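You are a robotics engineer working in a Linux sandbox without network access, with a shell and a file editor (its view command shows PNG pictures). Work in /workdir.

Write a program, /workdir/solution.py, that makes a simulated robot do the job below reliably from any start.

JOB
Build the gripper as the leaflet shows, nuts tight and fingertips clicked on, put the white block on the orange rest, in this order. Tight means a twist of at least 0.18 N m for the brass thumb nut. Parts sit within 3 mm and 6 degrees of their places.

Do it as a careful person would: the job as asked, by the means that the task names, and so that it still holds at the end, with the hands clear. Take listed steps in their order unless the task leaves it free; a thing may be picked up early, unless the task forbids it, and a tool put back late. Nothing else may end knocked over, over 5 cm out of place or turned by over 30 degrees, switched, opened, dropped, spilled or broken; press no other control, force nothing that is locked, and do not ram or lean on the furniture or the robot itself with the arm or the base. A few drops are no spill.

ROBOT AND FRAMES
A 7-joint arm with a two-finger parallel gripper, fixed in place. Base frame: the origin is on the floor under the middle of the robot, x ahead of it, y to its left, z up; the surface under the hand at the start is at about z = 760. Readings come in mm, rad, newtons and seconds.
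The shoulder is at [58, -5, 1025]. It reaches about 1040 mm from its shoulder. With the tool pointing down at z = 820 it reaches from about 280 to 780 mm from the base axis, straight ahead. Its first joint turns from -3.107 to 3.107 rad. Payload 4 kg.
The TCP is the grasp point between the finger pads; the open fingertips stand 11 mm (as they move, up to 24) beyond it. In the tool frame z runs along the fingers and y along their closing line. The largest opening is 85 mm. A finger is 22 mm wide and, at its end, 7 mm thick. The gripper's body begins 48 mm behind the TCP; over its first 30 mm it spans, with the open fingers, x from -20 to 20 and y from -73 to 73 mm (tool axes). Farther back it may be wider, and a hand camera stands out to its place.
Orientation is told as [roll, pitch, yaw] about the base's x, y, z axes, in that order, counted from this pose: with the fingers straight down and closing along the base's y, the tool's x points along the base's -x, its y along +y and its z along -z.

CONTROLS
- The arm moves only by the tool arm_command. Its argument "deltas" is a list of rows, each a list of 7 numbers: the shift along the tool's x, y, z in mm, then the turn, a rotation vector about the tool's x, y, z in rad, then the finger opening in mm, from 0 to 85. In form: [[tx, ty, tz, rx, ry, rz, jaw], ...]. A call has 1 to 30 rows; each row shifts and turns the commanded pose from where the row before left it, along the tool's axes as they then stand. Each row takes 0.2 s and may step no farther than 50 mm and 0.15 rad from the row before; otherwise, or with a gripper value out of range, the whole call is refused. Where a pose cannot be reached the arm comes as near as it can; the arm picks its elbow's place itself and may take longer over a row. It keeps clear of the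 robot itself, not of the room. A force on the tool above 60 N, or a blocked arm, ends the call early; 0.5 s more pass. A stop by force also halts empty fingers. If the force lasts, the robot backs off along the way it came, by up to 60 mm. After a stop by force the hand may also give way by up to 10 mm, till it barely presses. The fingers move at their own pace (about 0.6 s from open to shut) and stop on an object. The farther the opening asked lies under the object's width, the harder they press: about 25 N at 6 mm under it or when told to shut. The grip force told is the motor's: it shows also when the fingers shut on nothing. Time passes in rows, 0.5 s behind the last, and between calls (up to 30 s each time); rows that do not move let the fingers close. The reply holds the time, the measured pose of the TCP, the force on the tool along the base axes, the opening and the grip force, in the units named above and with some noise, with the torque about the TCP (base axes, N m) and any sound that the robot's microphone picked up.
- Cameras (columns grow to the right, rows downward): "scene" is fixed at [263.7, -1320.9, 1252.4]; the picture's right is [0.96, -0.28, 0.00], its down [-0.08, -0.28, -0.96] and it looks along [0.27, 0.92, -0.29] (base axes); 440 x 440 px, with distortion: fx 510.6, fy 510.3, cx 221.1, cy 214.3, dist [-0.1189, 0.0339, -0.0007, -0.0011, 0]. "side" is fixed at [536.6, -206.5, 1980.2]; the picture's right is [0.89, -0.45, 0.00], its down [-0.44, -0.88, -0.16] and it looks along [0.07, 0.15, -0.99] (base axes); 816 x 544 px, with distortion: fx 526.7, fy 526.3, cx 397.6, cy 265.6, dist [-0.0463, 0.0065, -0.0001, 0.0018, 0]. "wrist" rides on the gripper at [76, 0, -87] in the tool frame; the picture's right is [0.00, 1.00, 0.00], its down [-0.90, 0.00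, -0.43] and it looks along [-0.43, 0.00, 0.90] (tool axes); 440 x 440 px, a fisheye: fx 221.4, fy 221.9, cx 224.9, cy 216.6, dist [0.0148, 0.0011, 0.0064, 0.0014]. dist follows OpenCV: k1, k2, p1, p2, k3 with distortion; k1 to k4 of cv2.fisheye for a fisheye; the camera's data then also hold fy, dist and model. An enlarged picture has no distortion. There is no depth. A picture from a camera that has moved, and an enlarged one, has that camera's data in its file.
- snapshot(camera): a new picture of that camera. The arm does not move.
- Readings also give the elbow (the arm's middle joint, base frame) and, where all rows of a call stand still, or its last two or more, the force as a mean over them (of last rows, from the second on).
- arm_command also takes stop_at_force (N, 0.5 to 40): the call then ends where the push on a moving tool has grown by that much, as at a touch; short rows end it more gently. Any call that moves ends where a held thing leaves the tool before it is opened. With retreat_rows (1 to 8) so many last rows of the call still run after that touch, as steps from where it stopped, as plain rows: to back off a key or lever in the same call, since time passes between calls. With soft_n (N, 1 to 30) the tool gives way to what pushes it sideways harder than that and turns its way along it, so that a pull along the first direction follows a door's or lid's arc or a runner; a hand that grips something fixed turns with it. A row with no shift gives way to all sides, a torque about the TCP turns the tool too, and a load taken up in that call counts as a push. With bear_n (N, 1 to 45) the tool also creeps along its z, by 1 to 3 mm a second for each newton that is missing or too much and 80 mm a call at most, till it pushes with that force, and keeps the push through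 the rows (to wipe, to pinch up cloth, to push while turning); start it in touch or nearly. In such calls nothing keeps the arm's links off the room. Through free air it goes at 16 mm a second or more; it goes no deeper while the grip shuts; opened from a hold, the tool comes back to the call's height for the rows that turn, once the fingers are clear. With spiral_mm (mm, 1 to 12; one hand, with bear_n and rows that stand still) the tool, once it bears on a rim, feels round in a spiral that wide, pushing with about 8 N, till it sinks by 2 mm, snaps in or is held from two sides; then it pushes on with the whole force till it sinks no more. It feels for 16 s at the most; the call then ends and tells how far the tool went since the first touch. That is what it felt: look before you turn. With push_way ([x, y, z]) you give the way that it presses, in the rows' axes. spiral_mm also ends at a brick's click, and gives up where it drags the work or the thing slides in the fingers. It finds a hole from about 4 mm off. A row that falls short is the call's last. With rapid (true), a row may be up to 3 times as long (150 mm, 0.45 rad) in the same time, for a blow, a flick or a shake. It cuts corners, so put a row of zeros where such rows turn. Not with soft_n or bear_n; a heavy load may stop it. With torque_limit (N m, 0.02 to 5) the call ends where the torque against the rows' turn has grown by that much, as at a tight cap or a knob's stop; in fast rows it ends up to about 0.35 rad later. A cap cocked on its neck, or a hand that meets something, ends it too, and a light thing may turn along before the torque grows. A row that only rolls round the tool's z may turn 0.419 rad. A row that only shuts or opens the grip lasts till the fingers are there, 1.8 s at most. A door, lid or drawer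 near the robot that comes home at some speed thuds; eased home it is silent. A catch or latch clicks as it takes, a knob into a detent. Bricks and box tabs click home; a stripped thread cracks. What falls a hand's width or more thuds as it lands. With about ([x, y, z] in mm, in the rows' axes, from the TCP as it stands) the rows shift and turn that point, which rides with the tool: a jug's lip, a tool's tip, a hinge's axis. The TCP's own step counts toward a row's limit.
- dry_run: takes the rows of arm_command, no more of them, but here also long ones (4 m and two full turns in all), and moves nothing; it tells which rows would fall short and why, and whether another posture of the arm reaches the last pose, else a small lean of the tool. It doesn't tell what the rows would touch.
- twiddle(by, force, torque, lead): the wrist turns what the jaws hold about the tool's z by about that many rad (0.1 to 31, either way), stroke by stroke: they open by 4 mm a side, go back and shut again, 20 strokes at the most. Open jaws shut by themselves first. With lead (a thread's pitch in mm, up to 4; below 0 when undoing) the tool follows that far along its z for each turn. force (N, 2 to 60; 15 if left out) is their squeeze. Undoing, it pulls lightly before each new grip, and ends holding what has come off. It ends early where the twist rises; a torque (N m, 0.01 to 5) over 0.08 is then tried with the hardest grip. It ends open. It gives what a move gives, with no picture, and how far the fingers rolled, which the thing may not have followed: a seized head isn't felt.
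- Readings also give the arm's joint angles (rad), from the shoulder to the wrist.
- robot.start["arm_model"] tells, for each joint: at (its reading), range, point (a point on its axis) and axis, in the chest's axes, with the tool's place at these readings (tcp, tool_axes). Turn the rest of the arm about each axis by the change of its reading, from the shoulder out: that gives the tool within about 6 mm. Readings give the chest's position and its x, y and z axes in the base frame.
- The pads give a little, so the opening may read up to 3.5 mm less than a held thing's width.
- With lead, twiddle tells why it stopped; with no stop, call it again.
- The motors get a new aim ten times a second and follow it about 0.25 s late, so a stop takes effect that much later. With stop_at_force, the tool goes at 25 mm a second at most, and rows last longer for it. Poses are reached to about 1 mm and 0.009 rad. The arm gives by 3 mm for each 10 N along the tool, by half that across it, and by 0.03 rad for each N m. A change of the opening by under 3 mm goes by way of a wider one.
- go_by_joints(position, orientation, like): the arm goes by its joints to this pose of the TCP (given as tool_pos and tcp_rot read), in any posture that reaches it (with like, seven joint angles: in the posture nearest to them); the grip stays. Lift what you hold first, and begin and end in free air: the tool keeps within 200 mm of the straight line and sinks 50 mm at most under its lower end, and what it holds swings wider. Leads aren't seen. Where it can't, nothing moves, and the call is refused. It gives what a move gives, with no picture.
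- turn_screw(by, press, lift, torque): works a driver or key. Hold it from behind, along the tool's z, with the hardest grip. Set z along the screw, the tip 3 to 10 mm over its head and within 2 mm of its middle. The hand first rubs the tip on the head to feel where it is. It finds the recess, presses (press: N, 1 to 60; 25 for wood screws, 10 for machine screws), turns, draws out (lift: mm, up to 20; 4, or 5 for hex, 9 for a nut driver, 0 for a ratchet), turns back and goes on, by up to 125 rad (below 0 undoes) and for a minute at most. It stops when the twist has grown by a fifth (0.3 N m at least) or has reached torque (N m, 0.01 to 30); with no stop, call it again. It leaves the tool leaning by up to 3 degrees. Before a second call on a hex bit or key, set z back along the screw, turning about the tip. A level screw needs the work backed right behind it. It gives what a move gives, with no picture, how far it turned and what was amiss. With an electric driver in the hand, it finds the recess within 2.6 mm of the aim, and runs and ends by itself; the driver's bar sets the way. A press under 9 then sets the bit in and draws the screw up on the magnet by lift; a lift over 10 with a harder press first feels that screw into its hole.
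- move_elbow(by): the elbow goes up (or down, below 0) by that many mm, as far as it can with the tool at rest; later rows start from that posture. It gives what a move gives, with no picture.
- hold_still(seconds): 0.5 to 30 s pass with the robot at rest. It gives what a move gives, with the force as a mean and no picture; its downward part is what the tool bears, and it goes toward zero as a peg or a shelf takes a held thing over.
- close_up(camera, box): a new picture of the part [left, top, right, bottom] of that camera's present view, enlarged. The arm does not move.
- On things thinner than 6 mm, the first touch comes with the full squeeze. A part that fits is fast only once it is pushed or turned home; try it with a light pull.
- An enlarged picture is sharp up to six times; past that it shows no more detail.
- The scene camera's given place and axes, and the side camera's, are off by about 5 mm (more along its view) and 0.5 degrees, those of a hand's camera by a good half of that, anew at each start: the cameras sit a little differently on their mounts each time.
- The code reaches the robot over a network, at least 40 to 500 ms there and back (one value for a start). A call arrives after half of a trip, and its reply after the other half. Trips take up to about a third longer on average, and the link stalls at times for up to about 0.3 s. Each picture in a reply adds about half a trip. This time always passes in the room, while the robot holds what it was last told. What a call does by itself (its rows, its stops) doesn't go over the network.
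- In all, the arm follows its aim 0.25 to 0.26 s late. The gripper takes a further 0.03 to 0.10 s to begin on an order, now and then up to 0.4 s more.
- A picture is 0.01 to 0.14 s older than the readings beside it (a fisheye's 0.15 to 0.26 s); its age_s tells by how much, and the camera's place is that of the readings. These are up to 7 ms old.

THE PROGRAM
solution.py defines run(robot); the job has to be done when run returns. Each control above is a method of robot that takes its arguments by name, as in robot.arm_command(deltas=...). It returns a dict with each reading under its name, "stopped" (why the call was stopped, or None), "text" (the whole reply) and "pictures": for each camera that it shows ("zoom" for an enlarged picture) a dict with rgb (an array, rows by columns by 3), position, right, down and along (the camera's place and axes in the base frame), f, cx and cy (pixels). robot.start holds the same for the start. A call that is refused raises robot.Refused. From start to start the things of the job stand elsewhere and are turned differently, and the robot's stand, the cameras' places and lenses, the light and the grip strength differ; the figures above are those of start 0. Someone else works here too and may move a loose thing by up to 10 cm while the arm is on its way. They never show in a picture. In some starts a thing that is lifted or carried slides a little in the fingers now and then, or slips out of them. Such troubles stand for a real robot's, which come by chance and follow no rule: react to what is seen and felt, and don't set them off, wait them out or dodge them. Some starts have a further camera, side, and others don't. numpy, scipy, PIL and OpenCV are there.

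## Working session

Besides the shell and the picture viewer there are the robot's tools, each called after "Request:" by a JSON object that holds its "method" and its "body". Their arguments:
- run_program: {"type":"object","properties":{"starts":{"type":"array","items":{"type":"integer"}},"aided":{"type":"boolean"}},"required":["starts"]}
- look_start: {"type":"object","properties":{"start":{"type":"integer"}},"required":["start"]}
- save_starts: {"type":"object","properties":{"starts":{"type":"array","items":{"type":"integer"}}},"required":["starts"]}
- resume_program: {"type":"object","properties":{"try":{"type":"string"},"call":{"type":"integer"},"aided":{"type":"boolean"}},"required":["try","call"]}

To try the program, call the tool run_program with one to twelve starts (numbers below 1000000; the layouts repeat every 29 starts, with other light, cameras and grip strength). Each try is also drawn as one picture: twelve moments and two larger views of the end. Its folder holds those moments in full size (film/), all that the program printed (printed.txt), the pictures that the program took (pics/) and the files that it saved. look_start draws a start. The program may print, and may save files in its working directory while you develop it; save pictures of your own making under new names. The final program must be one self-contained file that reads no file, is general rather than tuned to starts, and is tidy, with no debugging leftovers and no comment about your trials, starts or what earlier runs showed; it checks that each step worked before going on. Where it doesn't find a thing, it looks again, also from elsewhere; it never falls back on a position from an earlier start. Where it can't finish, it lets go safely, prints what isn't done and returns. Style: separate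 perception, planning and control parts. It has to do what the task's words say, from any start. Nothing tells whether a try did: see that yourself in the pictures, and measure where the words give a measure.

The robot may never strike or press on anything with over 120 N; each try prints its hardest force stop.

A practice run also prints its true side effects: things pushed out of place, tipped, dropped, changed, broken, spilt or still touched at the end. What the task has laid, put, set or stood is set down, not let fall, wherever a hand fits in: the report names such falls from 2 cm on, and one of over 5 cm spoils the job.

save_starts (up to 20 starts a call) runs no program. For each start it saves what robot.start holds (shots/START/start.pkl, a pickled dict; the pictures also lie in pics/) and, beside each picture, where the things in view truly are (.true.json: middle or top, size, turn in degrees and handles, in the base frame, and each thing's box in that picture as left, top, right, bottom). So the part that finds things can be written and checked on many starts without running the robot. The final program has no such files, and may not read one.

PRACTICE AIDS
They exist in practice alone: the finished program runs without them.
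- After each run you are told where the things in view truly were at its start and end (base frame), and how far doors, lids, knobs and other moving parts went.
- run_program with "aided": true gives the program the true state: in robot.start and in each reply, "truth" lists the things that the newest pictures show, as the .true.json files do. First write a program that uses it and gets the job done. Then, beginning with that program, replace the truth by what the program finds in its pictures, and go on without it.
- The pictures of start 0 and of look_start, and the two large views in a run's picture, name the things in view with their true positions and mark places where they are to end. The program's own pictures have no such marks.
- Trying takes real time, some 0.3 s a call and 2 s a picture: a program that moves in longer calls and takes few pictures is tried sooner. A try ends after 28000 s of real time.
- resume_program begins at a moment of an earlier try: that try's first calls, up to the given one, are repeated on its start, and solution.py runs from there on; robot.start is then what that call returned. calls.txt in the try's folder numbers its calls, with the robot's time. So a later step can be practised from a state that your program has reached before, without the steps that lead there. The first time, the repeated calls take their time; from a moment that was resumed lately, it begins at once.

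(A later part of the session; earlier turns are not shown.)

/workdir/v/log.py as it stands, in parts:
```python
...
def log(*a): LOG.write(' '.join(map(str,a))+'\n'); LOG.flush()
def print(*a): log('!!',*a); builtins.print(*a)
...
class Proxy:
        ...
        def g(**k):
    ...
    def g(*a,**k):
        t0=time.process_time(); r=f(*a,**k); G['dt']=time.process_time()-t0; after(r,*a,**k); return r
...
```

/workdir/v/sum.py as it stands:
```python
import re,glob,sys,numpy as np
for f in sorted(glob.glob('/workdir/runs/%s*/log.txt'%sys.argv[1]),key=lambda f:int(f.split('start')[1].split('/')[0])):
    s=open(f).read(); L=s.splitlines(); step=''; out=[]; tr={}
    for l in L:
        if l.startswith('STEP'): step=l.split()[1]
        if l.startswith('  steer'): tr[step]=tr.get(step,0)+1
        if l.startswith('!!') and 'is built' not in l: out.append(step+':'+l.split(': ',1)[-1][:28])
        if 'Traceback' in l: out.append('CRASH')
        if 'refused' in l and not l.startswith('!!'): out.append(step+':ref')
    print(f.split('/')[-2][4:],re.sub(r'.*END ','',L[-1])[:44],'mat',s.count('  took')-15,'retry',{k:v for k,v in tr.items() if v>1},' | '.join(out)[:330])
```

Request:
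{"method": "run_program", "body": {"starts": [0,4,6,10,11,12,15,16,17,19,20,22], "aided": true}}

```text
start 0: the program ran to its end; ended at 2491 s after 1472 calls; force stops 0; side effects: none; picture: runs/025_start0/film.png
truly, at the start (base frame, mm): gripper jig middle [498.0, 33.0, 802.0], turned -89.0 degrees; gripper servo middle [429.0, 505.0, 789.0], turned 96.0 degrees; gear arm middle [628.0, 506.0, 777.0], turned -131.0 degrees; finger link middle [503.0, 425.0, 780.0], turned 46.0 degrees; gripper finger middle [597.0, -211.0, 778.0], turned -90.0 degrees; nylon spacer middle [662.0, -366.0, 768.0], turned -95.0 degrees; gear arm middle [565.0, 304.0, 780.0], turned -1.0 degrees; finger link middle [519.0, 514.0, 770.0], turned -170.0 degrees; gripper finger middle [392.0, -240.0, 768.0], turned -102.0 degrees; nylon spacer middle [493.0, -329.0, 780.0], turned 179.0 degrees; gear cover middle [586.0, -502.0, 764.0], turned 168.0 degrees; fingertip middle [458.0, -428.0, 769.0], turned -36.0 degrees; brass thumb nut middle [432.0, 378.0, 777.0], turned 23.0 degrees; fingertip middle [571.0, -339.0, 778.0], turned -175.0 degrees; brass thumb nut middle [643.0, 238.0, 772.0], turned -123.0 degrees; white block middle [797.0, 169.0, 883.0]
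truly, at the end (base frame, mm): gripper jig middle [498.0, 33.0, 802.0], turned -89.0 degrees; gripper servo middle [515.0, 116.0, 797.0], turned -89.0 degrees; gear arm middle [527.0, 89.0, 822.0], turned -49.0 degrees; finger link middle [471.0, 52.0, 823.0], turned -130.0 degrees; gripper finger middle [540.0, 15.0, 829.0], turned -89.0 degrees; nylon spacer middle [533.0, 155.0, 810.0], turned 165.0 degrees; gear arm middle [467.0, 88.0, 823.0], turned -130.0 degrees; finger link middle [524.0, 53.0, 823.0], turned -49.0 degrees; gripper finger middle [456.0, 14.0, 829.0], turned -89.0 degrees; nylon spacer middle [459.0, 153.0, 810.0], turned 130.0 degrees; gear cover middle [497.0, 114.0, 824.0], turned -89.0 degrees; fingertip middle [528.0, -24.0, 837.0], turned 91.0 degrees; brass thumb nut middle [532.0, 154.0, 842.0], turned -162.0 degrees; fingertip middle [469.0, -25.0, 838.0], turned -89.0 degrees; brass thumb nut middle [458.0, 153.0, 842.0], turned 85.0 degrees; white block middle [797.0, 169.0, 883.0]
Setback in fitting the link: it slipped out of the fingers.
Setback in fitting the link: the arm did not get where it was sent.
Setback in fitting the spacer: the arm was stopped on its way.
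Setback in fitting the cover: it slipped out of the fingers.
Setback in fitting the cover: the arm did not get where it was sent.
Setback in fitting the thumb nut: the arm was stopped on its way.
Setback in fitting the white block: no white block was found.
Setback in fitting the white block: no white block was found.
Setback in fitting the white block: no white block was found.
Setback in fitting the white block: no white block was found.
Setback in fitting the white block: no white block was found.
Setback in fitting the white block: no white block was found.
Setback in fitting the white block: no white block was found.
Setback in fitting the white block: no white block was found.
Setback in fitting the white block: no white block was found.
Setback in fitting the white block: no white block was found.
Setback in fitting the white block: no white block was found.
Setback in fitting the white block: no white block was found.
Stopped: fitting the white block did not work out.
Not done: the white block is not fitted.

start 4: the program ran to its end; ended at 1275 s after 554 calls; force stops 0; side effects: none; picture: runs/025_start4/film.png
truly, at the start (base frame, mm): gripper jig middle [496.0, 100.0, 802.0], turned -91.0 degrees; gripper servo middle [462.0, 580.0, 783.0], turned 75.0 degrees; gear arm middle [561.0, 401.0, 780.0], turned -77.0 degrees; finger link middle [458.0, 430.0, 780.0], turned 33.0 degrees; gripper finger middle [579.0, -139.0, 778.0], turned 86.0 degrees; nylon spacer middle [573.0, -381.0, 770.0], turned 12.0 degrees; gear arm middle [417.0, 335.0, 780.0], turned -65.0 degrees; finger link middle [564.0, 299.0, 780.0], turned -171.0 degrees; gripper finger middle [414.0, -114.0, 778.0], turned 38.0 degrees; nylon spacer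 middle [543.0, -267.0, 780.0], turned 67.0 degrees; gear cover middle [398.0, -374.0, 770.0], turned -173.0 degrees; fingertip middle [508.0, -379.0, 771.0], turned 9.0 degrees; brass thumb nut middle [584.0, 496.0, 777.0], turned -161.0 degrees; fingertip middle [549.0, -421.0, 769.0], turned 85.0 degrees; brass thumb nut middle [358.0, 106.0, 767.0], turned -9.0 degrees; white block middle [754.0, 226.0, 883.0]
truly, at the end (base frame, mm): gripper jig middle [496.0, 100.0, 802.0], turned -91.0 degrees; gripper servo middle [516.0, 183.0, 797.0], turned -91.0 degrees; gear arm middle [527.0, 155.0, 822.0], turned -52.0 degrees; finger link middle [470.0, 120.0, 823.0], turned -131.0 degrees; gripper finger middle [536.0, 80.0, 829.0], turned -90.0 degrees; nylon spacer middle [536.0, 220.0, 810.0], turned 94.0 degrees; gear arm middle [467.0, 156.0, 823.0], turned -132.0 degrees; finger link middle [523.0, 119.0, 823.0], turned -52.0 degrees; gripper finger middle [454.0, 83.0, 829.0], turned -91.0 degrees; nylon spacer middle [462.0, 222.0, 810.0], turned 170.0 degrees; gear cover middle [498.0, 182.0, 824.0], turned -91.0 degrees; fingertip middle [466.0, 44.0, 837.0], turned -91.0 degrees; brass thumb nut middle [535.0, 220.0, 842.0], turned 161.0 degrees; fingertip middle [524.0, 41.0, 837.0], turned -91.0 degrees; brass thumb nut middle [461.0, 222.0, 842.0], turned 74.0 degrees; white block middle [495.0, 18.0, 836.0]
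The gripper is built and the block is on its rest.

start 6: the program ran to its end; ended at 359 s after 172 calls; force stops 0; side effects: none; picture: runs/025_start6/film.png
truly, at the start (base frame, mm): gripper jig middle [515.0, 140.0, 802.0], turned -90.0 degrees; gripper servo middle [635.0, 533.0, 770.0], turned 98.0 degrees; gear arm middle [600.0, 390.0, 777.0], turned 135.0 degrees; finger link middle [369.0, 553.0, 779.0], turned -25.0 degrees; gripper finger middle [362.0, -56.0, 774.0], turned 110.0 degrees; nylon spacer middle [572.0, -353.0, 770.0], turned 65.0 degrees; gear arm middle [487.0, 513.0, 780.0], turned 95.0 degrees; finger link middle [404.0, 288.0, 770.0], turned -113.0 degrees; gripper finger middle [489.0, -326.0, 768.0], turned 168.0 degrees; nylon spacer middle [456.0, -156.0, 780.0], turned -162.0 degrees; gear cover middle [428.0, -232.0, 774.0], turned 90.0 degrees; fingertip middle [507.0, -230.0, 778.0], turned 83.0 degrees; brass thumb nut middle [490.0, 385.0, 777.0], turned 44.0 degrees; fingertip middle [389.0, 40.0, 769.0], turned -120.0 degrees; brass thumb nut middle [592.0, 604.0, 767.0], turned 63.0 degrees; white block middle [752.0, 274.0, 883.0]
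truly, at the end (base frame, mm): gripper jig middle [515.0, 140.0, 802.0], turned -90.0 degrees; gripper servo middle [525.0, -122.0, 780.0], turned 49.0 degrees; gear arm middle [600.0, 390.0, 777.0], turned 135.0 degrees; finger link middle [369.0, 553.0, 779.0], turned -25.0 degrees; gripper finger middle [362.0, -56.0, 774.0], turned 110.0 degrees; nylon spacer middle [572.0, -353.0, 770.0], turned 65.0 degrees; gear arm middle [487.0, 513.0, 780.0], turned 95.0 degrees; finger link middle [404.0, 288.0, 770.0], turned -113.0 degrees; gripper finger middle [489.0, -326.0, 768.0], turned 168.0 degrees; nylon spacer middle [456.0, -156.0, 780.0], turned -162.0 degrees; gear cover middle [428.0, -232.0, 774.0], turned 90.0 degrees; fingertip middle [507.0, -230.0, 778.0], turned 83.0 degrees; brass thumb nut middle [490.0, 385.0, 777.0], turned 44.0 degrees; fingertip middle [389.0, 40.0, 769.0], turned -120.0 degrees; brass thumb nut middle [592.0, 604.0, 767.0], turned 63.0 degrees; white block middle [752.0, 274.0, 883.0]
Setback in fitting the servo: the arm was stopped on its way.
Setback in fitting the servo: the arm refused a move (it found no way there; nothing moved).
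Setback in fitting the servo: the arm refused a move (it found no way there; nothing moved).
Setback in fitting the servo: the arm refused a move (it found no way there; nothing moved).
Setback in fitting the servo: the arm refused a move (it found no way there; nothing moved).
Setback in fitting the servo: the arm refused a move (it found no way there; nothing moved).
Setback in fitting the servo: the arm refused a move (it found no way there; nothing moved).
Setback in fitting the servo: the arm refused a move (it found no way there; nothing moved).
Setback in fitting the servo: the arm refused a move (it found no way there; nothing moved).
Setback in fitting the servo: the arm refused a move (it found no way there; nothing moved).
Setback in fitting the servo: the arm refused a move (it found no way there; nothing moved).
Setback in fitting the servo: the arm refused a move (it found no way there; nothing moved).
Stopped: fitting the servo did not work out.
Not done: the servo is not fitted; the gear arm with seven teeth is not fitted; the gear arm with six teeth is not fitted; the link is not fitted; the link is not fitted; the left finger is not fitted; the right finger is not fitted; the spacer is not fitted; the spacer is not fitted; the cover is not fitted; the thumb nut is not fitted; the thumb nut is not fitted; the fingertip is not fitted; the fingertip is not fitted; the white block is not fitted.

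start 10: the program ran to its end; ended at 1171 s after 570 calls; force stops 0; side effects: none; picture: runs/025_start10/film.png
truly, at the start (base frame, mm): gripper jig middle [461.0, 34.0, 802.0], turned -93.0 degrees; gripper servo middle [486.0, 387.0, 793.0], turned -150.0 degrees; gear arm middle [392.0, 519.0, 770.0], turned -18.0 degrees; finger link middle [522.0, 445.0, 780.0], turned -4.0 degrees; gripper finger middle [521.0, -210.0, 778.0], turned 111.0 degrees; nylon spacer middle [471.0, -450.0, 770.0], turned -153.0 degrees; gear arm middle [373.0, 340.0, 780.0], turned 126.0 degrees; finger link middle [516.0, 489.0, 780.0], turned 176.0 degrees; gripper finger middle [381.0, -311.0, 778.0], turned 5.0 degrees; nylon spacer middle [550.0, -437.0, 770.0], turned 31.0 degrees; gear cover middle [385.0, -416.0, 773.0], turned -173.0 degrees; fingertip middle [322.0, -105.0, 769.0], turned 95.0 degrees; brass thumb nut middle [550.0, 238.0, 767.0], turned -108.0 degrees; fingertip middle [308.0, -189.0, 769.0], turned -105.0 degrees; brass thumb nut middle [507.0, 283.0, 777.0], turned -84.0 degrees; white block middle [695.0, 177.0, 883.0]
truly, at the end (base frame, mm): gripper jig middle [461.0, 34.0, 802.0], turned -94.0 degrees; gripper servo middle [485.0, 115.0, 797.0], turned -94.0 degrees; gear arm middle [494.0, 88.0, 822.0], turned -54.0 degrees; finger link middle [489.0, 52.0, 823.0], turned -54.0 degrees; gripper finger middle [501.0, 13.0, 829.0], turned -92.0 degrees; nylon spacer middle [432.0, 157.0, 810.0], turned 116.0 degrees; gear arm middle [435.0, 91.0, 823.0], turned -133.0 degrees; finger link middle [436.0, 55.0, 823.0], turned -133.0 degrees; gripper finger middle [419.0, 18.0, 829.0], turned -93.0 degrees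; nylon spacer middle [505.0, 153.0, 810.0], turned -124.0 degrees; gear cover middle [467.0, 116.0, 824.0], turned -94.0 degrees; fingertip middle [487.0, -25.0, 837.0], turned -93.0 degrees; brass thumb nut middle [506.0, 153.0, 842.0], turned 176.0 degrees; fingertip middle [429.0, -21.0, 837.0], turned -93.0 degrees; brass thumb nut middle [432.0, 157.0, 842.0], turned 63.0 degrees; white block middle [457.0, -49.0, 836.0]
Setback in fitting the thumb nut: it is no longer where it was seen.
The gripper is built and the block is on its rest.

start 11: the program ran to its end; ended at 1248 s after 673 calls; force stops 0; side effects: none; picture: runs/025_start11/film.png
truly, at the start (base frame, mm): gripper jig middle [565.0, 40.0, 802.0], turned -90.0 degrees; gripper servo middle [582.0, 209.0, 783.0], turned 1.0 degrees; gear arm middle [395.0, 319.0, 770.0], turned 95.0 degrees; finger link middle [429.0, 401.0, 780.0], turned -173.0 degrees; gripper finger middle [569.0, -309.0, 778.0], turned 36.0 degrees; nylon spacer middle [659.0, -216.0, 768.0], turned 92.0 degrees; gear arm middle [574.0, 310.0, 780.0], turned -11.0 degrees; finger link middle [437.0, 513.0, 770.0], turned -6.0 degrees; gripper finger middle [421.0, -79.0, 768.0], turned 48.0 degrees; nylon spacer middle [641.0, -153.0, 770.0], turned 8.0 degrees; gear cover middle [440.0, -352.0, 774.0], turned 179.0 degrees; fingertip middle [457.0, -186.0, 778.0], turned -177.0 degrees; brass thumb nut middle [647.0, 441.0, 769.0], turned 147.0 degrees; fingertip middle [400.0, -191.0, 769.0], turned -177.0 degrees; brass thumb nut middle [646.0, 352.0, 769.0], turned -103.0 degrees; white block middle [771.0, 176.0, 883.0]
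truly, at the end (base frame, mm): gripper jig middle [565.0, 40.0, 802.0], turned -90.0 degrees; gripper servo middle [582.0, 122.0, 797.0], turned -90.0 degrees; gear arm middle [595.0, 95.0, 822.0], turned -49.0 degrees; finger link middle [538.0, 60.0, 823.0], turned -130.0 degrees; gripper finger middle [606.0, 23.0, 829.0], turned -90.0 degrees; nylon spacer middle [601.0, 160.0, 810.0], turned 164.0 degrees; gear arm middle [535.0, 96.0, 823.0], turned -130.0 degrees; finger link middle [591.0, 60.0, 823.0], turned -50.0 degrees; gripper finger middle [524.0, 23.0, 829.0], turned -90.0 degrees; nylon spacer middle [527.0, 161.0, 810.0], turned 67.0 degrees; gear cover middle [565.0, 123.0, 824.0], turned -90.0 degrees; fingertip middle [536.0, -16.0, 837.0], turned -90.0 degrees; brass thumb nut middle [602.0, 161.0, 842.0], turned 112.0 degrees; fingertip middle [593.0, -16.0, 838.0], turned -90.0 degrees; brass thumb nut middle [528.0, 161.0, 842.0], turned -164.0 degrees; white block middle [565.0, -41.0, 836.0]
Setback in fitting the spacer: the fingers did not get a good hold of it.
Setback in fitting the spacer: the fingers did not get a good hold of it.
Setback in fitting the spacer: the fingers did not get a good hold of it.
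Setback in fitting the spacer: the fingers did not get a good hold of it.
Setback in fitting the thumb nut: it is no longer where it was seen.
The gripper is built and the block is on its rest.

start 12: the program ran to its end; ended at 1097 s after 615 calls; force stops 0; side effects: none; picture: runs/025_start12/film.png
truly, at the start (base frame, mm): gripper jig middle [413.0, 74.0, 802.0], turned -88.0 degrees; gripper servo middle [338.0, 387.0, 793.0], turned -108.0 degrees; gear arm middle [277.0, 135.0, 770.0], turned 51.0 degrees; finger link middle [249.0, 402.0, 770.0], turned -85.0 degrees; gripper finger middle [441.0, -175.0, 778.0], turned -83.0 degrees; nylon spacer middle [438.0, -299.0, 780.0], turned -29.0 degrees; gear arm middle [351.0, 608.0, 776.0], turned -158.0 degrees; finger link middle [400.0, 461.0, 780.0], turned -12.0 degrees; gripper finger middle [367.0, -185.0, 778.0], turned -83.0 degrees; nylon spacer middle [461.0, -428.0, 770.0], turned 159.0 degrees; gear cover middle [302.0, -359.0, 774.0], turned 155.0 degrees; fingertip middle [300.0, 49.0, 769.0], turned -157.0 degrees; brass thumb nut middle [487.0, 391.0, 773.0], turned 79.0 degrees; fingertip middle [282.0, -150.0, 778.0], turned -21.0 degrees; brass thumb nut middle [461.0, 495.0, 777.0], turned -49.0 degrees; white block middle [682.0, 220.0, 883.0]
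truly, at the end (base frame, mm): gripper jig middle [413.0, 74.0, 802.0], turned -88.0 degrees; gripper servo middle [428.0, 157.0, 797.0], turned -88.0 degrees; gear arm middle [440.0, 130.0, 822.0], turned -48.0 degrees; finger link middle [438.0, 95.0, 823.0], turned -49.0 degrees; gripper finger middle [454.0, 58.0, 829.0], turned -88.0 degrees; nylon spacer middle [372.0, 194.0, 810.0], turned -115.0 degrees; gear arm middle [381.0, 129.0, 823.0], turned -129.0 degrees; finger link middle [385.0, 93.0, 823.0], turned -129.0 degrees; gripper finger middle [372.0, 56.0, 829.0], turned -88.0 degrees; nylon spacer middle [445.0, 196.0, 810.0], turned 14.0 degrees; gear cover middle [410.0, 156.0, 824.0], turned -88.0 degrees; fingertip middle [443.0, 18.0, 837.0], turned -88.0 degrees; brass thumb nut middle [372.0, 194.0, 842.0], turned -168.0 degrees; fingertip middle [386.0, 17.0, 837.0], turned 92.0 degrees; brass thumb nut middle [446.0, 196.0, 842.0], turned -24.0 degrees; white block middle [415.0, -9.0, 836.0]
Setback in fitting the spacer: it is no longer where it was seen.
The gripper is built and the block is on its rest.

start 15: the program ran to its end; ended at 1532 s after 775 calls; force stops 0; side effects: usb plug a was pushed out of place; picture: runs/025_start15/film.png
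truly, at the start (base frame, mm): gripper jig middle [415.0, 90.0, 802.0], turned -90.0 degrees; gripper servo middle [517.0, 468.0, 770.0], turned 109.0 degrees; gear arm middle [502.0, 547.0, 770.0], turned -78.0 degrees; finger link middle [268.0, 542.0, 770.0], turned -120.0 degrees; gripper finger middle [427.0, -169.0, 778.0], turned -86.0 degrees; nylon spacer middle [361.0, -93.0, 770.0], turned -155.0 degrees; gear arm middle [279.0, 234.0, 776.0], turned -107.0 degrees; finger link middle [376.0, 535.0, 780.0], turned 92.0 degrees; gripper finger middle [241.0, -65.0, 768.0], turned -50.0 degrees; nylon spacer middle [262.0, -389.0, 770.0], turned 66.0 degrees; gear cover middle [328.0, -245.0, 774.0], turned 24.0 degrees; fingertip middle [481.0, -252.0, 773.0], turned -86.0 degrees; brass thumb nut middle [415.0, 305.0, 777.0], turned -102.0 degrees; fingertip middle [268.0, 90.0, 769.0], turned -5.0 degrees; brass thumb nut middle [263.0, 462.0, 769.0], turned 146.0 degrees; white block middle [699.0, 216.0, 883.0]
truly, at the end (base frame, mm): gripper jig middle [415.0, 90.0, 802.0], turned -90.0 degrees; gripper servo middle [433.0, 173.0, 797.0], turned -91.0 degrees; gear arm middle [445.0, 145.0, 822.0], turned -49.0 degrees; finger link middle [388.0, 110.0, 823.0], turned -130.0 degrees; gripper finger middle [457.0, 73.0, 829.0], turned -91.0 degrees; nylon spacer middle [452.0, 210.0, 810.0], turned -176.0 degrees; gear arm middle [385.0, 146.0, 823.0], turned -130.0 degrees; finger link middle [442.0, 110.0, 823.0], turned -50.0 degrees; gripper finger middle [374.0, 72.0, 829.0], turned -90.0 degrees; nylon spacer middle [378.0, 212.0, 810.0], turned 4.0 degrees; gear cover middle [415.0, 172.0, 824.0], turned -90.0 degrees; fingertip middle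 [385.0, 33.0, 838.0], turned 89.0 degrees; brass thumb nut middle [378.0, 211.0, 842.0], turned 36.0 degrees; fingertip middle [444.0, 34.0, 837.0], turned 89.0 degrees; brass thumb nut middle [452.0, 211.0, 842.0], turned -113.0 degrees; white block middle [415.0, 9.0, 836.0]
Setback in fitting the spacer: the fingers did not get a good hold of it.
The gripper is built and the block is on its rest.

start 16: the program ran to its end; ended at 2178 s after 1335 calls; force stops 0; side effects: none; picture: runs/025_start16/film.png
truly, at the start (base frame, mm): gripper jig middle [465.0, 137.0, 802.0], turned -91.0 degrees; gripper servo middle [517.0, 511.0, 793.0], turned -134.0 degrees; gear arm middle [417.0, 420.0, 780.0], turned -157.0 degrees; finger link middle [477.0, 322.0, 780.0], turned 166.0 degrees; gripper finger middle [315.0, -17.0, 768.0], turned 92.0 degrees; nylon spacer middle [453.0, -109.0, 780.0], turned -92.0 degrees; gear arm middle [324.0, 526.0, 780.0], turned 103.0 degrees; finger link middle [393.0, 541.0, 780.0], turned -97.0 degrees; gripper finger middle [522.0, -222.0, 778.0], turned 161.0 degrees; nylon spacer middle [409.0, -102.0, 780.0], turned 100.0 degrees; gear cover middle [496.0, -388.0, 764.0], turned 25.0 degrees; fingertip middle [388.0, -337.0, 771.0], turned -153.0 degrees; brass thumb nut middle [543.0, 367.0, 773.0], turned 88.0 degrees; fingertip middle [301.0, -228.0, 769.0], turned -73.0 degrees; brass thumb nut middle [309.0, 387.0, 769.0], turned -23.0 degrees; white block middle [811.0, 264.0, 883.0]
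truly, at the end (base frame, mm): gripper jig middle [465.0, 137.0, 802.0], turned -91.0 degrees; gripper servo middle [485.0, 220.0, 797.0], turned -91.0 degrees; gear arm middle [497.0, 192.0, 822.0], turned -52.0 degrees; finger link middle [439.0, 158.0, 823.0], turned -132.0 degrees; gripper finger middle [506.0, 118.0, 829.0], turned -91.0 degrees; nylon spacer middle [431.0, 259.0, 810.0], turned -142.0 degrees; gear arm middle [437.0, 194.0, 823.0], turned -132.0 degrees; finger link middle [493.0, 156.0, 823.0], turned -52.0 degrees; gripper finger middle [424.0, 121.0, 829.0], turned -91.0 degrees; nylon spacer middle [505.0, 258.0, 810.0], turned -146.0 degrees; gear cover middle [468.0, 219.0, 824.0], turned -92.0 degrees; fingertip middle [493.0, 80.0, 837.0], turned 89.0 degrees; brass thumb nut middle [431.0, 259.0, 842.0], turned 101.0 degrees; fingertip middle [436.0, 81.0, 837.0], turned -92.0 degrees; brass thumb nut middle [505.0, 258.0, 842.0], turned -113.0 degrees; white block middle [811.0, 264.0, 883.0]
Setback in fitting the right finger: the arm was stopped on its way.
Setback in fitting the spacer: it is no longer where it was seen.
Setback in fitting the white block: no white block was found.
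Setback in fitting the white block: no white block was found.
Setback in fitting the white block: no white block was found.
Setback in fitting the white block: no white block was found.
Setback in fitting the white block: no white block was found.
Setback in fitting the white block: no white block was found.
Setback in fitting the white block: no white block was found.
Setback in fitting the white block: no white block was found.
Setback in fitting the white block: no white block was found.
Setback in fitting the white block: no white block was found.
Setback in fitting the white block: no white block was found.
Setback in fitting the white block: no white block was found.
Stopped: fitting the white block did not work out.
Not done: the white block is not fitted.

start 17: the program ran to its end; ended at 1695 s after 880 calls; force stops 0; side effects: usb plug a was pushed out of place; picture: runs/025_start17/film.png
truly, at the start (base frame, mm): gripper jig middle [522.0, 45.0, 802.0], turned -92.0 degrees; gripper servo middle [470.0, 285.0, 793.0], turned 54.0 degrees; gear arm middle [374.0, 307.0, 781.0], turned -21.0 degrees; finger link middle [439.0, 469.0, 780.0], turned 113.0 degrees; gripper finger middle [341.0, -290.0, 768.0], turned 103.0 degrees; nylon spacer middle [604.0, -428.0, 770.0], turned -83.0 degrees; gear arm middle [599.0, 459.0, 770.0], turned 102.0 degrees; finger link middle [508.0, 529.0, 770.0], turned -39.0 degrees; gripper finger middle [362.0, 18.0, 768.0], turned -118.0 degrees; nylon spacer middle [503.0, -115.0, 768.0], turned 5.0 degrees; gear cover middle [414.0, -425.0, 772.0], turned 1.0 degrees; fingertip middle [506.0, -435.0, 771.0], turned 167.0 degrees; brass thumb nut middle [409.0, 183.0, 767.0], turned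 99.0 degrees; fingertip middle [492.0, -187.0, 778.0], turned 96.0 degrees; brass thumb nut middle [404.0, 113.0, 767.0], turned 157.0 degrees; white block middle [723.0, 168.0, 883.0]
truly, at the end (base frame, mm): gripper jig middle [522.0, 46.0, 802.0], turned -92.0 degrees; gripper servo middle [543.0, 128.0, 797.0], turned -92.0 degrees; gear arm middle [554.0, 100.0, 822.0], turned -53.0 degrees; finger link middle [549.0, 65.0, 823.0], turned -53.0 degrees; gripper finger middle [561.0, 26.0, 829.0], turned -93.0 degrees; nylon spacer middle [564.0, 166.0, 810.0], turned -12.0 degrees; gear arm middle [495.0, 103.0, 823.0], turned -133.0 degrees; finger link middle [496.0, 67.0, 823.0], turned -133.0 degrees; gripper finger middle [480.0, 30.0, 829.0], turned -92.0 degrees; nylon spacer middle [489.0, 168.0, 810.0], turned 68.0 degrees; gear cover middle [525.0, 128.0, 824.0], turned -92.0 degrees; fingertip middle [547.0, -13.0, 837.0], turned 87.0 degrees; brass thumb nut middle [490.0, 168.0, 842.0], turned -105.0 degrees; fingertip middle [490.0, -9.0, 838.0], turned 88.0 degrees; brass thumb nut middle [564.0, 165.0, 842.0], turned 103.0 degrees; white block middle [519.0, -35.0, 836.0]
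Setback in fitting the spacer: the fingers did not get a good hold of it.
Setback in fitting the fingertip: no fingertip was found.
The gripper is built and the block is on its rest.

start 19: the program ran to its end; ended at 1330 s after 667 calls; force stops 0; side effects: none; picture: runs/025_start19/film.png
truly, at the start (base frame, mm): gripper jig middle [466.0, 78.0, 802.0], turned -94.0 degrees; gripper servo middle [313.0, 445.0, 770.0], turned -63.0 degrees; gear arm middle [356.0, 568.0, 770.0], turned 107.0 degrees; finger link middle [468.0, 523.0, 780.0], turned 117.0 degrees; gripper finger middle [513.0, -242.0, 778.0], turned 58.0 degrees; nylon spacer middle [300.0, -250.0, 770.0], turned -141.0 degrees; gear arm middle [434.0, 349.0, 780.0], turned -90.0 degrees; finger link middle [506.0, 246.0, 766.0], turned 3.0 degrees; gripper finger middle [518.0, -376.0, 768.0], turned -178.0 degrees; nylon spacer middle [373.0, -401.0, 770.0], turned -110.0 degrees; gear cover middle [378.0, -282.0, 774.0], turned 90.0 degrees; fingertip middle [326.0, -53.0, 769.0], turned -176.0 degrees; brass thumb nut middle [342.0, 191.0, 767.0], turned 55.0 degrees; fingertip middle [360.0, -177.0, 778.0], turned -135.0 degrees; brass thumb nut middle [297.0, 336.0, 767.0], turned -33.0 degrees; white block middle [708.0, 227.0, 883.0]
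truly, at the end (base frame, mm): gripper jig middle [466.0, 78.0, 802.0], turned -94.0 degrees; gripper servo middle [490.0, 159.0, 797.0], turned -94.0 degrees; gear arm middle [499.0, 131.0, 822.0], turned -55.0 degrees; finger link middle [494.0, 95.0, 823.0], turned -54.0 degrees; gripper finger middle [506.0, 56.0, 829.0], turned -93.0 degrees; nylon spacer middle [437.0, 200.0, 810.0], turned 95.0 degrees; gear arm middle [439.0, 135.0, 823.0], turned -133.0 degrees; finger link middle [440.0, 99.0, 823.0], turned -133.0 degrees; gripper finger middle [423.0, 61.0, 829.0], turned -93.0 degrees; nylon spacer middle [510.0, 195.0, 810.0], turned 136.0 degrees; gear cover middle [472.0, 160.0, 824.0], turned -94.0 degrees; fingertip middle [491.0, 17.0, 838.0], turned 87.0 degrees; brass thumb nut middle [510.0, 196.0, 842.0], turned -115.0 degrees; fingertip middle [433.0, 22.0, 837.0], turned -93.0 degrees; brass thumb nut middle [437.0, 201.0, 842.0], turned -131.0 degrees; white block middle [460.0, -4.0, 836.0]
Setback in fitting the link: the fingers did not get a good hold of it.
Setback in fitting the right finger: it is no longer where it was seen.
The gripper is built and the block is on its rest.

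start 20: the program ran to its end; ended at 1138 s after 632 calls; force stops 0; side effects: none; picture: runs/025_start20/film.png
truly, at the start (base frame, mm): gripper jig middle [560.0, 73.0, 802.0], turned -91.0 degrees; gripper servo middle [455.0, 271.0, 793.0], turned 174.0 degrees; gear arm middle [498.0, 588.0, 770.0], turned 163.0 degrees; finger link middle [412.0, 491.0, 778.0], turned -6.0 degrees; gripper finger middle [597.0, -161.0, 778.0], turned -90.0 degrees; nylon spacer middle [593.0, -387.0, 770.0], turned -173.0 degrees; gear arm middle [522.0, 288.0, 780.0], turned 110.0 degrees; finger link middle [636.0, 566.0, 766.0], turned -56.0 degrees; gripper finger middle [523.0, -161.0, 778.0], turned -90.0 degrees; nylon spacer middle [395.0, -238.0, 770.0], turned -178.0 degrees; gear cover middle [475.0, -393.0, 770.0], turned 156.0 degrees; fingertip middle [403.0, -98.0, 769.0], turned 24.0 degrees; brass thumb nut middle [444.0, 15.0, 767.0], turned 80.0 degrees; fingertip middle [516.0, -283.0, 778.0], turned -145.0 degrees; brass thumb nut middle [441.0, 160.0, 767.0], turned 125.0 degrees; white block middle [798.0, 210.0, 883.0]
truly, at the end (base frame, mm): gripper jig middle [560.0, 74.0, 802.0], turned -91.0 degrees; gripper servo middle [579.0, 156.0, 797.0], turned -91.0 degrees; gear arm middle [590.0, 128.0, 822.0], turned -52.0 degrees; finger link middle [534.0, 94.0, 823.0], turned -130.0 degrees; gripper finger middle [600.0, 55.0, 829.0], turned -91.0 degrees; nylon spacer middle [525.0, 196.0, 810.0], turned 17.0 degrees; gear arm middle [531.0, 130.0, 823.0], turned -130.0 degrees; finger link middle [586.0, 93.0, 823.0], turned -51.0 degrees; gripper finger middle [519.0, 56.0, 829.0], turned -91.0 degrees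; nylon spacer middle [598.0, 195.0, 810.0], turned 70.0 degrees; gear cover middle [560.0, 156.0, 824.0], turned -91.0 degrees; fingertip middle [587.0, 16.0, 837.0], turned 89.0 degrees; brass thumb nut middle [525.0, 195.0, 842.0], turned -82.0 degrees; fingertip middle [531.0, 17.0, 837.0], turned 89.0 degrees; brass thumb nut middle [599.0, 194.0, 842.0], turned -109.0 degrees; white block middle [558.0, -9.0, 836.0]
Setback in fitting the link: the arm was stopped on its way.
The gripper is built and the block is on its rest.

start 22: the program ran to its end; ended at 1189 s after 581 calls; force stops 0; side effects: none; picture: runs/025_start22/film.png
truly, at the start (base frame, mm): gripper jig middle [420.0, 204.0, 802.0], turned -91.0 degrees; gripper servo middle [456.0, 633.0, 793.0], turned 11.0 degrees; gear arm middle [487.0, 435.0, 780.0], turned -140.0 degrees; finger link middle [277.0, 662.0, 766.0], turned -173.0 degrees; gripper finger middle [345.0, -205.0, 778.0], turned 159.0 degrees; nylon spacer middle [392.0, -285.0, 770.0], turned 72.0 degrees; gear arm middle [347.0, 424.0, 780.0], turned 90.0 degrees; finger link middle [255.0, 342.0, 770.0], turned -134.0 degrees; gripper finger middle [373.0, -61.0, 778.0], turned -90.0 degrees; nylon spacer middle [496.0, -102.0, 770.0], turned 147.0 degrees; gear cover middle [495.0, -308.0, 769.0], turned -70.0 degrees; fingertip middle [501.0, -192.0, 774.0], turned 159.0 degrees; brass thumb nut middle [276.0, 523.0, 777.0], turned 148.0 degrees; fingertip middle [251.0, 200.0, 769.0], turned 143.0 degrees; brass thumb nut middle [370.0, 550.0, 777.0], turned -149.0 degrees; white block middle [703.0, 332.0, 883.0]
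truly, at the end (base frame, mm): gripper jig middle [420.0, 204.0, 802.0], turned -91.0 degrees; gripper servo middle [439.0, 287.0, 797.0], turned -91.0 degrees; gear arm middle [450.0, 260.0, 822.0], turned -51.0 degrees; finger link middle [393.0, 225.0, 823.0], turned -131.0 degrees; gripper finger middle [461.0, 185.0, 829.0], turned -91.0 degrees; nylon spacer middle [459.0, 325.0, 810.0], turned -47.0 degrees; gear arm middle [391.0, 261.0, 823.0], turned -131.0 degrees; finger link middle [447.0, 224.0, 823.0], turned -51.0 degrees; gripper finger middle [378.0, 187.0, 829.0], turned -92.0 degrees; nylon spacer middle [384.0, 326.0, 810.0], turned -68.0 degrees; gear cover middle [421.0, 286.0, 824.0], turned -91.0 degrees; fingertip middle [389.0, 148.0, 837.0], turned -91.0 degrees; brass thumb nut middle [385.0, 326.0, 842.0], turned -112.0 degrees; fingertip middle [448.0, 146.0, 837.0], turned -91.0 degrees; brass thumb nut middle [459.0, 325.0, 842.0], turned -66.0 degrees; white block middle [419.0, 123.0, 836.0]
The gripper is built and the block is on its rest.
```

```bash
cd /workdir; python v/sum.py 025; grep -v "^  hand\|^  steer\|^  slide\|FORCE" runs/025_start17/log.txt | sed -n '/STEP 7/,/STEP 9/p;/STEP 12/,/STEP 14/p' | cut -c1-150 | head -60
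```

```text
start0 call 1472 clock 2491 real 3872 cpu 293 mat 4 retry {} 4:it slipped out of the finger | 4:the arm did not get where it | 7:the arm was stopped on its w | 9:it slipped out of the finger | 9:the arm did not get where it | 11:the arm was stopped on its w | 14:no white block was found. | 14:no white block was found. | 14:no white block was found. | 14:no white block was found. | 14:no w
start4 call 554 clock 1275 real 2174 cpu 148 mat 1 retry {} 
start6 call 172 clock 359 real 794 cpu 84 mat -12 retry {} 0:ref | 0:ref | 0:the arm was stopped on its w | 0:ref | 0:ref | 0:ref | 0:the arm refused a move (it f | 0:ref | 0:ref | 0:ref | 0:the arm refused a move (it f | 0:ref | 0:ref | 0:ref | 0:the arm refused a move (it f | 0:ref | 0:ref | 0:ref | 0:the arm refused a move (it f | 0:ref | 0:ref | 0:ref | 0:the arm refused a move (it 
start10 call 570 clock 1171 real 2109 cpu 165 mat 0 retry {} 10:it is no longer where it was
start11 call 673 clock 1248 real 2304 cpu 218 mat 1 retry {} 7:the fingers did not get a go | 7:the fingers did not get a go | 7:the fingers did not get a go | 7:the fingers did not get a go | 10:it is no longer where it was
start12 call 615 clock 1096 real 2051 cpu 161 mat 2 retry {} :ref | :ref | :ref | 8:it is no longer where it was
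start15 call 775 clock 1532 real 2799 cpu 190 mat 7 retry {} :ref | :ref | :ref | 7:the fingers did not get a go
start16 call 1335 clock 2178 real 3528 cpu 260 mat 2 retry {} 6:the arm was stopped on its w | 7:it is no longer where it was | 11:ref | 14:no white block was found. | 14:no white block was found. | 14:no white block was found. | 14:no white block was found. | 14:no white block was found. | 14:no white block was found. | 14:no white block was found. | 14:no white block was found. | 14:no w
start17 call 880 clock 1695 real 3005 cpu 233 mat 4 retry {} 7:ref | 7:the fingers did not get a go | 8:ref | 8:ref | 13:no fingertip was found.
start19 call 667 clock 1330 real 2293 cpu 168 mat 2 retry {} 0:ref | 0:ref | 4:the fingers did not get a go | 6:it is no longer where it was
start20 call 632 clock 1138 real 2114 cpu 162 mat 3 retry {} 3:the arm was stopped on its w | 3:ref | 3:ref
start22 call 581 clock 1188 real 2182 cpu 152 mat 1 retry {'5': 2} 4:ref
STEP 7 spacer call 355 clock 746 real 1305 cpu 137
  to_seat 4.1(g0.9 s0.6 e2.6) w16 o27/23 lean 52/37 1s
  to_mat 1.7(g0.4 s0.3 e1.0) w16 o27/23 lean 22/55 0s
  confirm v89 d[ 0.1  0.2 -0.7] r[-0.2  0.1 -0. ] err[161.8 566.3  -2.4] tilt90
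  took w16.3 g21
   #364 refused go_by_joints it found no way there; nothing moved
     from [ 663.4  442.3  925.9] [ -0.2 -22.5  85.4] [  28.4   59.5   -0.4   35.3  -19.1   73.1 -119.6] to [ 508.4  351.6  924. ] [   0.    55.5 -120.
  id v91 spacer g0.46 [ 533.  383.  778.] t90 err[  29.5  497.7   10.2] tilt90 2s
  to_seat 3.3(g0.1 s0.6 e2.6) w16 o27/23 lean 53/37 1s
  to_mat 1.3(g0.1 s0.6 e0.6) w16 o27/23 lean 53/38 0s
  confirm v93 d[-0.1  0.  -0.9] r[ 0.  0. -0.] err[  28.8  497.1   10.2] tilt90
!! Setback in fitting the spacer: the fingers did not get a good hold of it.
  id v95 spacer g0.75 [ 603. -428.  770.] t0 err[-0.9  0.5 -0. ] tilt0 1s
  to_seat 0.0(g0.0 s0.0 e0.0) w16 o27/23 lean 0/0 1s
  confirm v97 d[ 0.3  0.3 -0. ] r[ 0.  -0.  -0.2] err[-1.1  0.1 -0. ] tilt0
  took w15.3 g22
  inspect v100 g0.69 d[-0.7 -0.1 -0. ] r[-0.  -0.   2.8] err[-0.5  0.2  0.2] tilt0
STEP 8 spacer call 424 clock 892 real 1535 cpu 149
  id v102 spacer g0.79 [ 502. -115.  768.] t90 err[-1.   0.1  0.2] tilt90 2s
  to_seat 5.0(g0.3 s0.7 e4.0) w16 o27/23 lean 38/52 20s
  to_mat 1.2(g0.0 s0.3 e0.9) w16 o27/23 lean 30/48 1s
  confirm v104 d[ 0.1  0.1 -0.9] r[-0.2  0.2  0. ] err[-0.8 -0.8  0.1] tilt90
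  took w15.8 g22
   #440 refused go_by_joints it found no way there; nothing moved
     from [ 504.5 -126.8  899.2] [  0.  -30.   94.3] [-31.   40.8   1.4  83.2 -25.3  76.4 -43. ] to [ 510.5 -259.5  900. ] [   0.   48.  120.] [-10.2 
   #442 refused go_by_joints it found no way there; nothing moved
     from [ 635.2 -134.   866.3] [-30.8   5.4 108. ] [-22.8  35.1  -2.6 104.4 -47.1  18.7  -7.3] to [ 510.5 -259.5  900. ] [   0.   48.  120.] [-10.2 
  id v106 spacer g0.70 [ 517. -272.  780.] t0 err[-1.2 -0.1 -0.1] tilt180 1s
  to_seat 0.0(g0.0 s0.0 e0.0) w16 o27/23 lean 0/0 0s
  confirm v108 d[ 0.1  0.2 -0. ] r[-0. -0. -0.] err[-1.2 -0.4 -0.1] tilt180
  took w15.7 g22
  inspect v111 g0.69 d[-0.2 -0.7 -0. ] r[  0.    0.  -12.2] err[-0.1  0.6  0.2] tilt180
STEP 9 cover call 482 clock 1022 real 1724 cpu 175
STEP 12 fingertip call 587 clock 1211 real 2050 cpu 191
  inspect v138 g0.76 d[ 0.1 -0.4  0. ] r[ 0.   0.  -0.1] err[-0.2  0.4 -0.4] tilt0
  to_seat None
  to_mat 1.5(g0.1 s0.2 e1.1) w30 o41/37 lean 23/42 0s
  confirm v140 d[ 0.  -0.  -0.1] r[ 0.  -0.3 -0. ] err[-0.2  0.3  0. ] tilt90
  took w29.9 g22
  id v142 fingertip g0.58 [ 504. -332.  778.] t4 err[-0.8  0.6  0. ] tilt0 1s
  to_seat 0.0(g0.0 s0.0 e0.0) w22 o33/29 lean 4/0 0s
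  confirm v144 d[-0.4 -0.4 -0. ] r[ 0.1 -0.1  1.7] err[-0.6  0.   0. ] tilt0
  took w22.6 g22
   #635 arm_com {} z859.9 F [ 0.  -0.2  8.3] Tz -0.02 w22.6 g22  {'heard': 'snap'}
  clicked [ 0.6  0.5  0.4]
  nudge [-0.2 -0.4 -0.4] F [ 0.4  0.1  2.3]
  inspect v147 g0.68 d[-0.1 -1.3  0.2] r[ 3.3  1.9 -0.3] err[-1.2  1.  -0.1] tilt3
  to_seat 0.0(g0.0 s0.0 e0.0) w22 o33/29 lean 4/0 0s
  misfit 0.63
  confirm v149 d[-0.  -0.1 -0. ] r[-0.  0.  0.] err[-1.3  1.  -0.2] tilt3
  nudge [ 1.8 -0.1 -0.2] F [-0.8 -0.3  2.3]
  inspect v150 g0.67 d[ 0.1  0.5 -0. ] r[ 0.  -0.  -0.6] err[-0.7  0.9 -0.1] tilt3
  to_seat 0.0(g0.0 s0.0 e0.0) w22 o33/29 lean 4/0 0s
  misfit 0.65
  confirm v152 d[-0.1 -0.4  0. ] r[-0.   0.   0.4] err[-1.1  1.1 -0.2] tilt3
  nudge [ 1.3  0.  -0.2] F [ 0.7  0.5  1.3]
  inspect v153 g0.62 d[-0.1 -1.1  0.1] r[ 0.  -0.  -0.4] err[-0.8  1.1 -0.1] tilt3
  to_seat 0.0(g0.0 s0.0 e0.0) w22 o33/29 lean 4/0 0s
  misfit 0.78
  misfit 0.78
```

View /workdir/runs/025_start17/film.png

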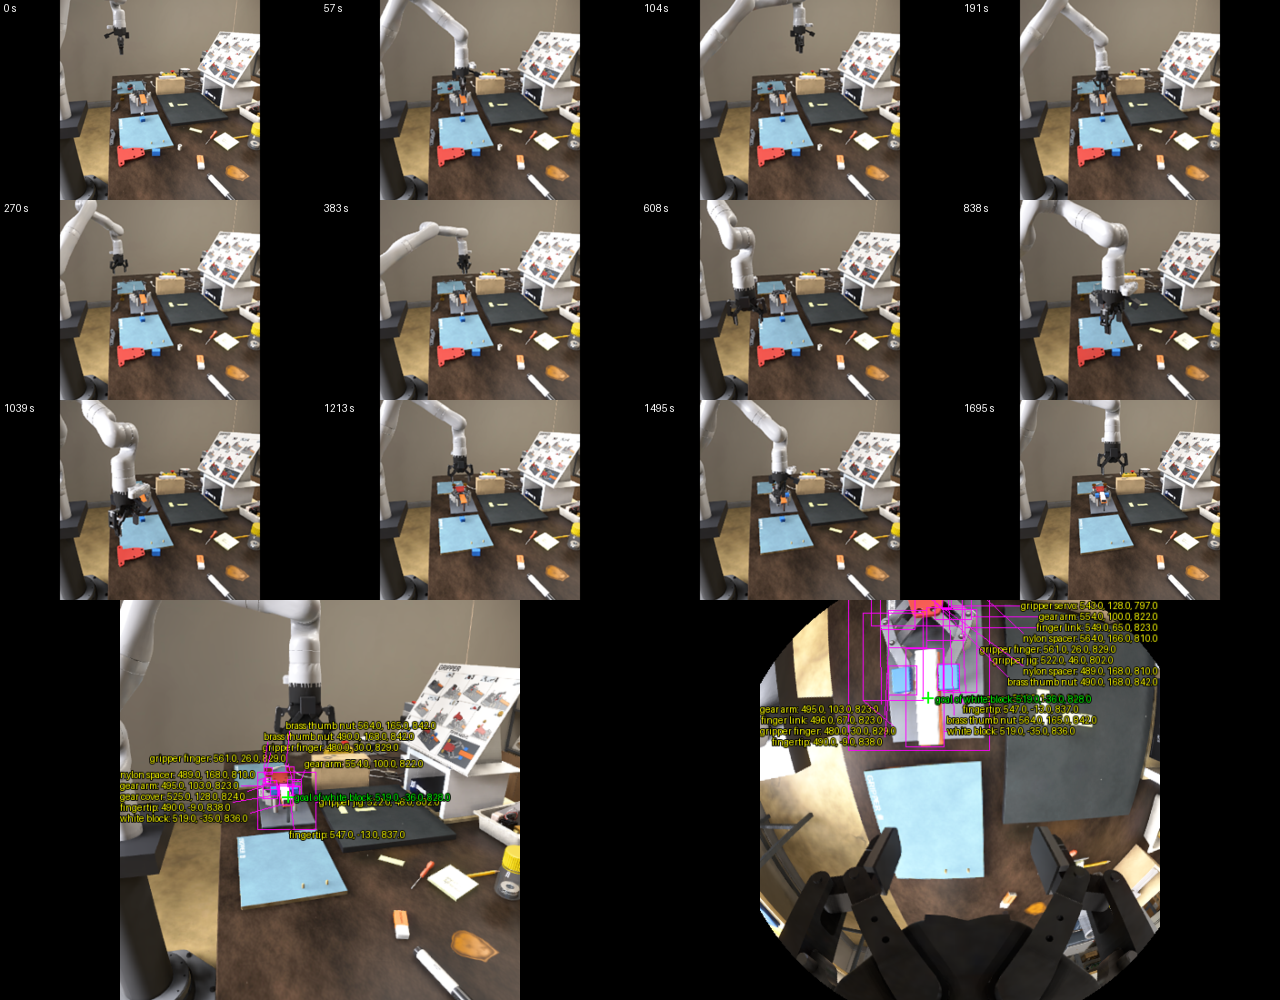

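```bash
cd /workdir && cat > v/i2.py <<'E'
import re,glob,sys,numpy as np,collections
T=collections.defaultdict(list);F=collections.defaultdict(list)
for pat in sys.argv[1:]:
  for f in sorted(glob.glob('/workdir/runs/%s*/log.txt'%pat)):
    for l in open(f):
        m=re.match(r'  id v(\d+) (.*) g(\S+) \[(.*?)\] t(\d+) (?:err\[(.*?)\] tilt(\S+))?',l)
        if m:
            e=np.linalg.norm(np.array(m.group(6).split(),float)) if m.group(6) else 999
            (T if e<4 else F)[m.group(2)].append((float(m.group(3)),f.split('/')[-2].replace('_start',':')+':'+m.group(1),int(m.group(5)),int(e)))
for k in T:
    t=sorted(T[k]); print(k,len(t),'low',' '.join('%.2f(%s t%d)'%x[:3] for x in t[:3]),'med %.2f'%t[len(t)//2][0]); print('    false',len(F[k]),' '.join('%.2f(%s t%d e%d)'%x for x in sorted(F[k])[::-1][:6] if x[0]>0.33))
E
python v/i2.py 021 022 025
```

```text
servo 29 low 0.45(022:6:18 t90) 0.45(025:6:17 t90) 0.48(022:3:17 t0) med 0.57
    false 2 
seven 24 low 0.65(022:5:23 t0) 0.66(022:8:29 t0) 0.69(025:15:45 t0) med 0.76
    false 0 
link 60 low 0.42(022:2:23 t0) 0.51(022:2:49 t0) 0.51(025:20:50 t90) med 0.70
    false 41 0.34(025:11:20 t69 e247)
six 23 low 0.54(025:0:29 t0) 0.60(025:10:35 t0) 0.62(022:2:19 t0) med 0.73
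    false 2 
left finger 21 low 0.70(022:8:56 t0) 0.70(025:0:56 t0) 0.71(025:10:56 t0) med 0.76
    false 3 
fingertip 47 low 0.54(025:17:183 t0) 0.55(025:17:171 t0) 0.58(025:17:142 t4) med 0.70
    false 5 0.34(025:10:90 t96 e208)
right finger 24 low 0.57(025:15:100 t0) 0.64(025:10:65 t0) 0.68(022:3:59 t0) med 0.79
    false 8 
spacer 51 low 0.67(025:11:93 t87) 0.68(025:11:97 t90) 0.69(022:7:149 t0) med 0.78
    false 17 0.48(025:15:109 t90 e571) 0.46(025:17:91 t90 e498) 0.42(025:17:48 t90 e589) 0.40(025:15:22 t90 e628)
cover 20 low 0.82(022:2:81 t0) 0.82(025:11:61 t0) 0.82(025:19:106 t0) med 0.86
    false 0 
thumb nut 48 low 0.63(025:0:128 t0) 0.67(022:4:90 t0) 0.67(022:7:185 t52) med 0.74
    false 1 
```

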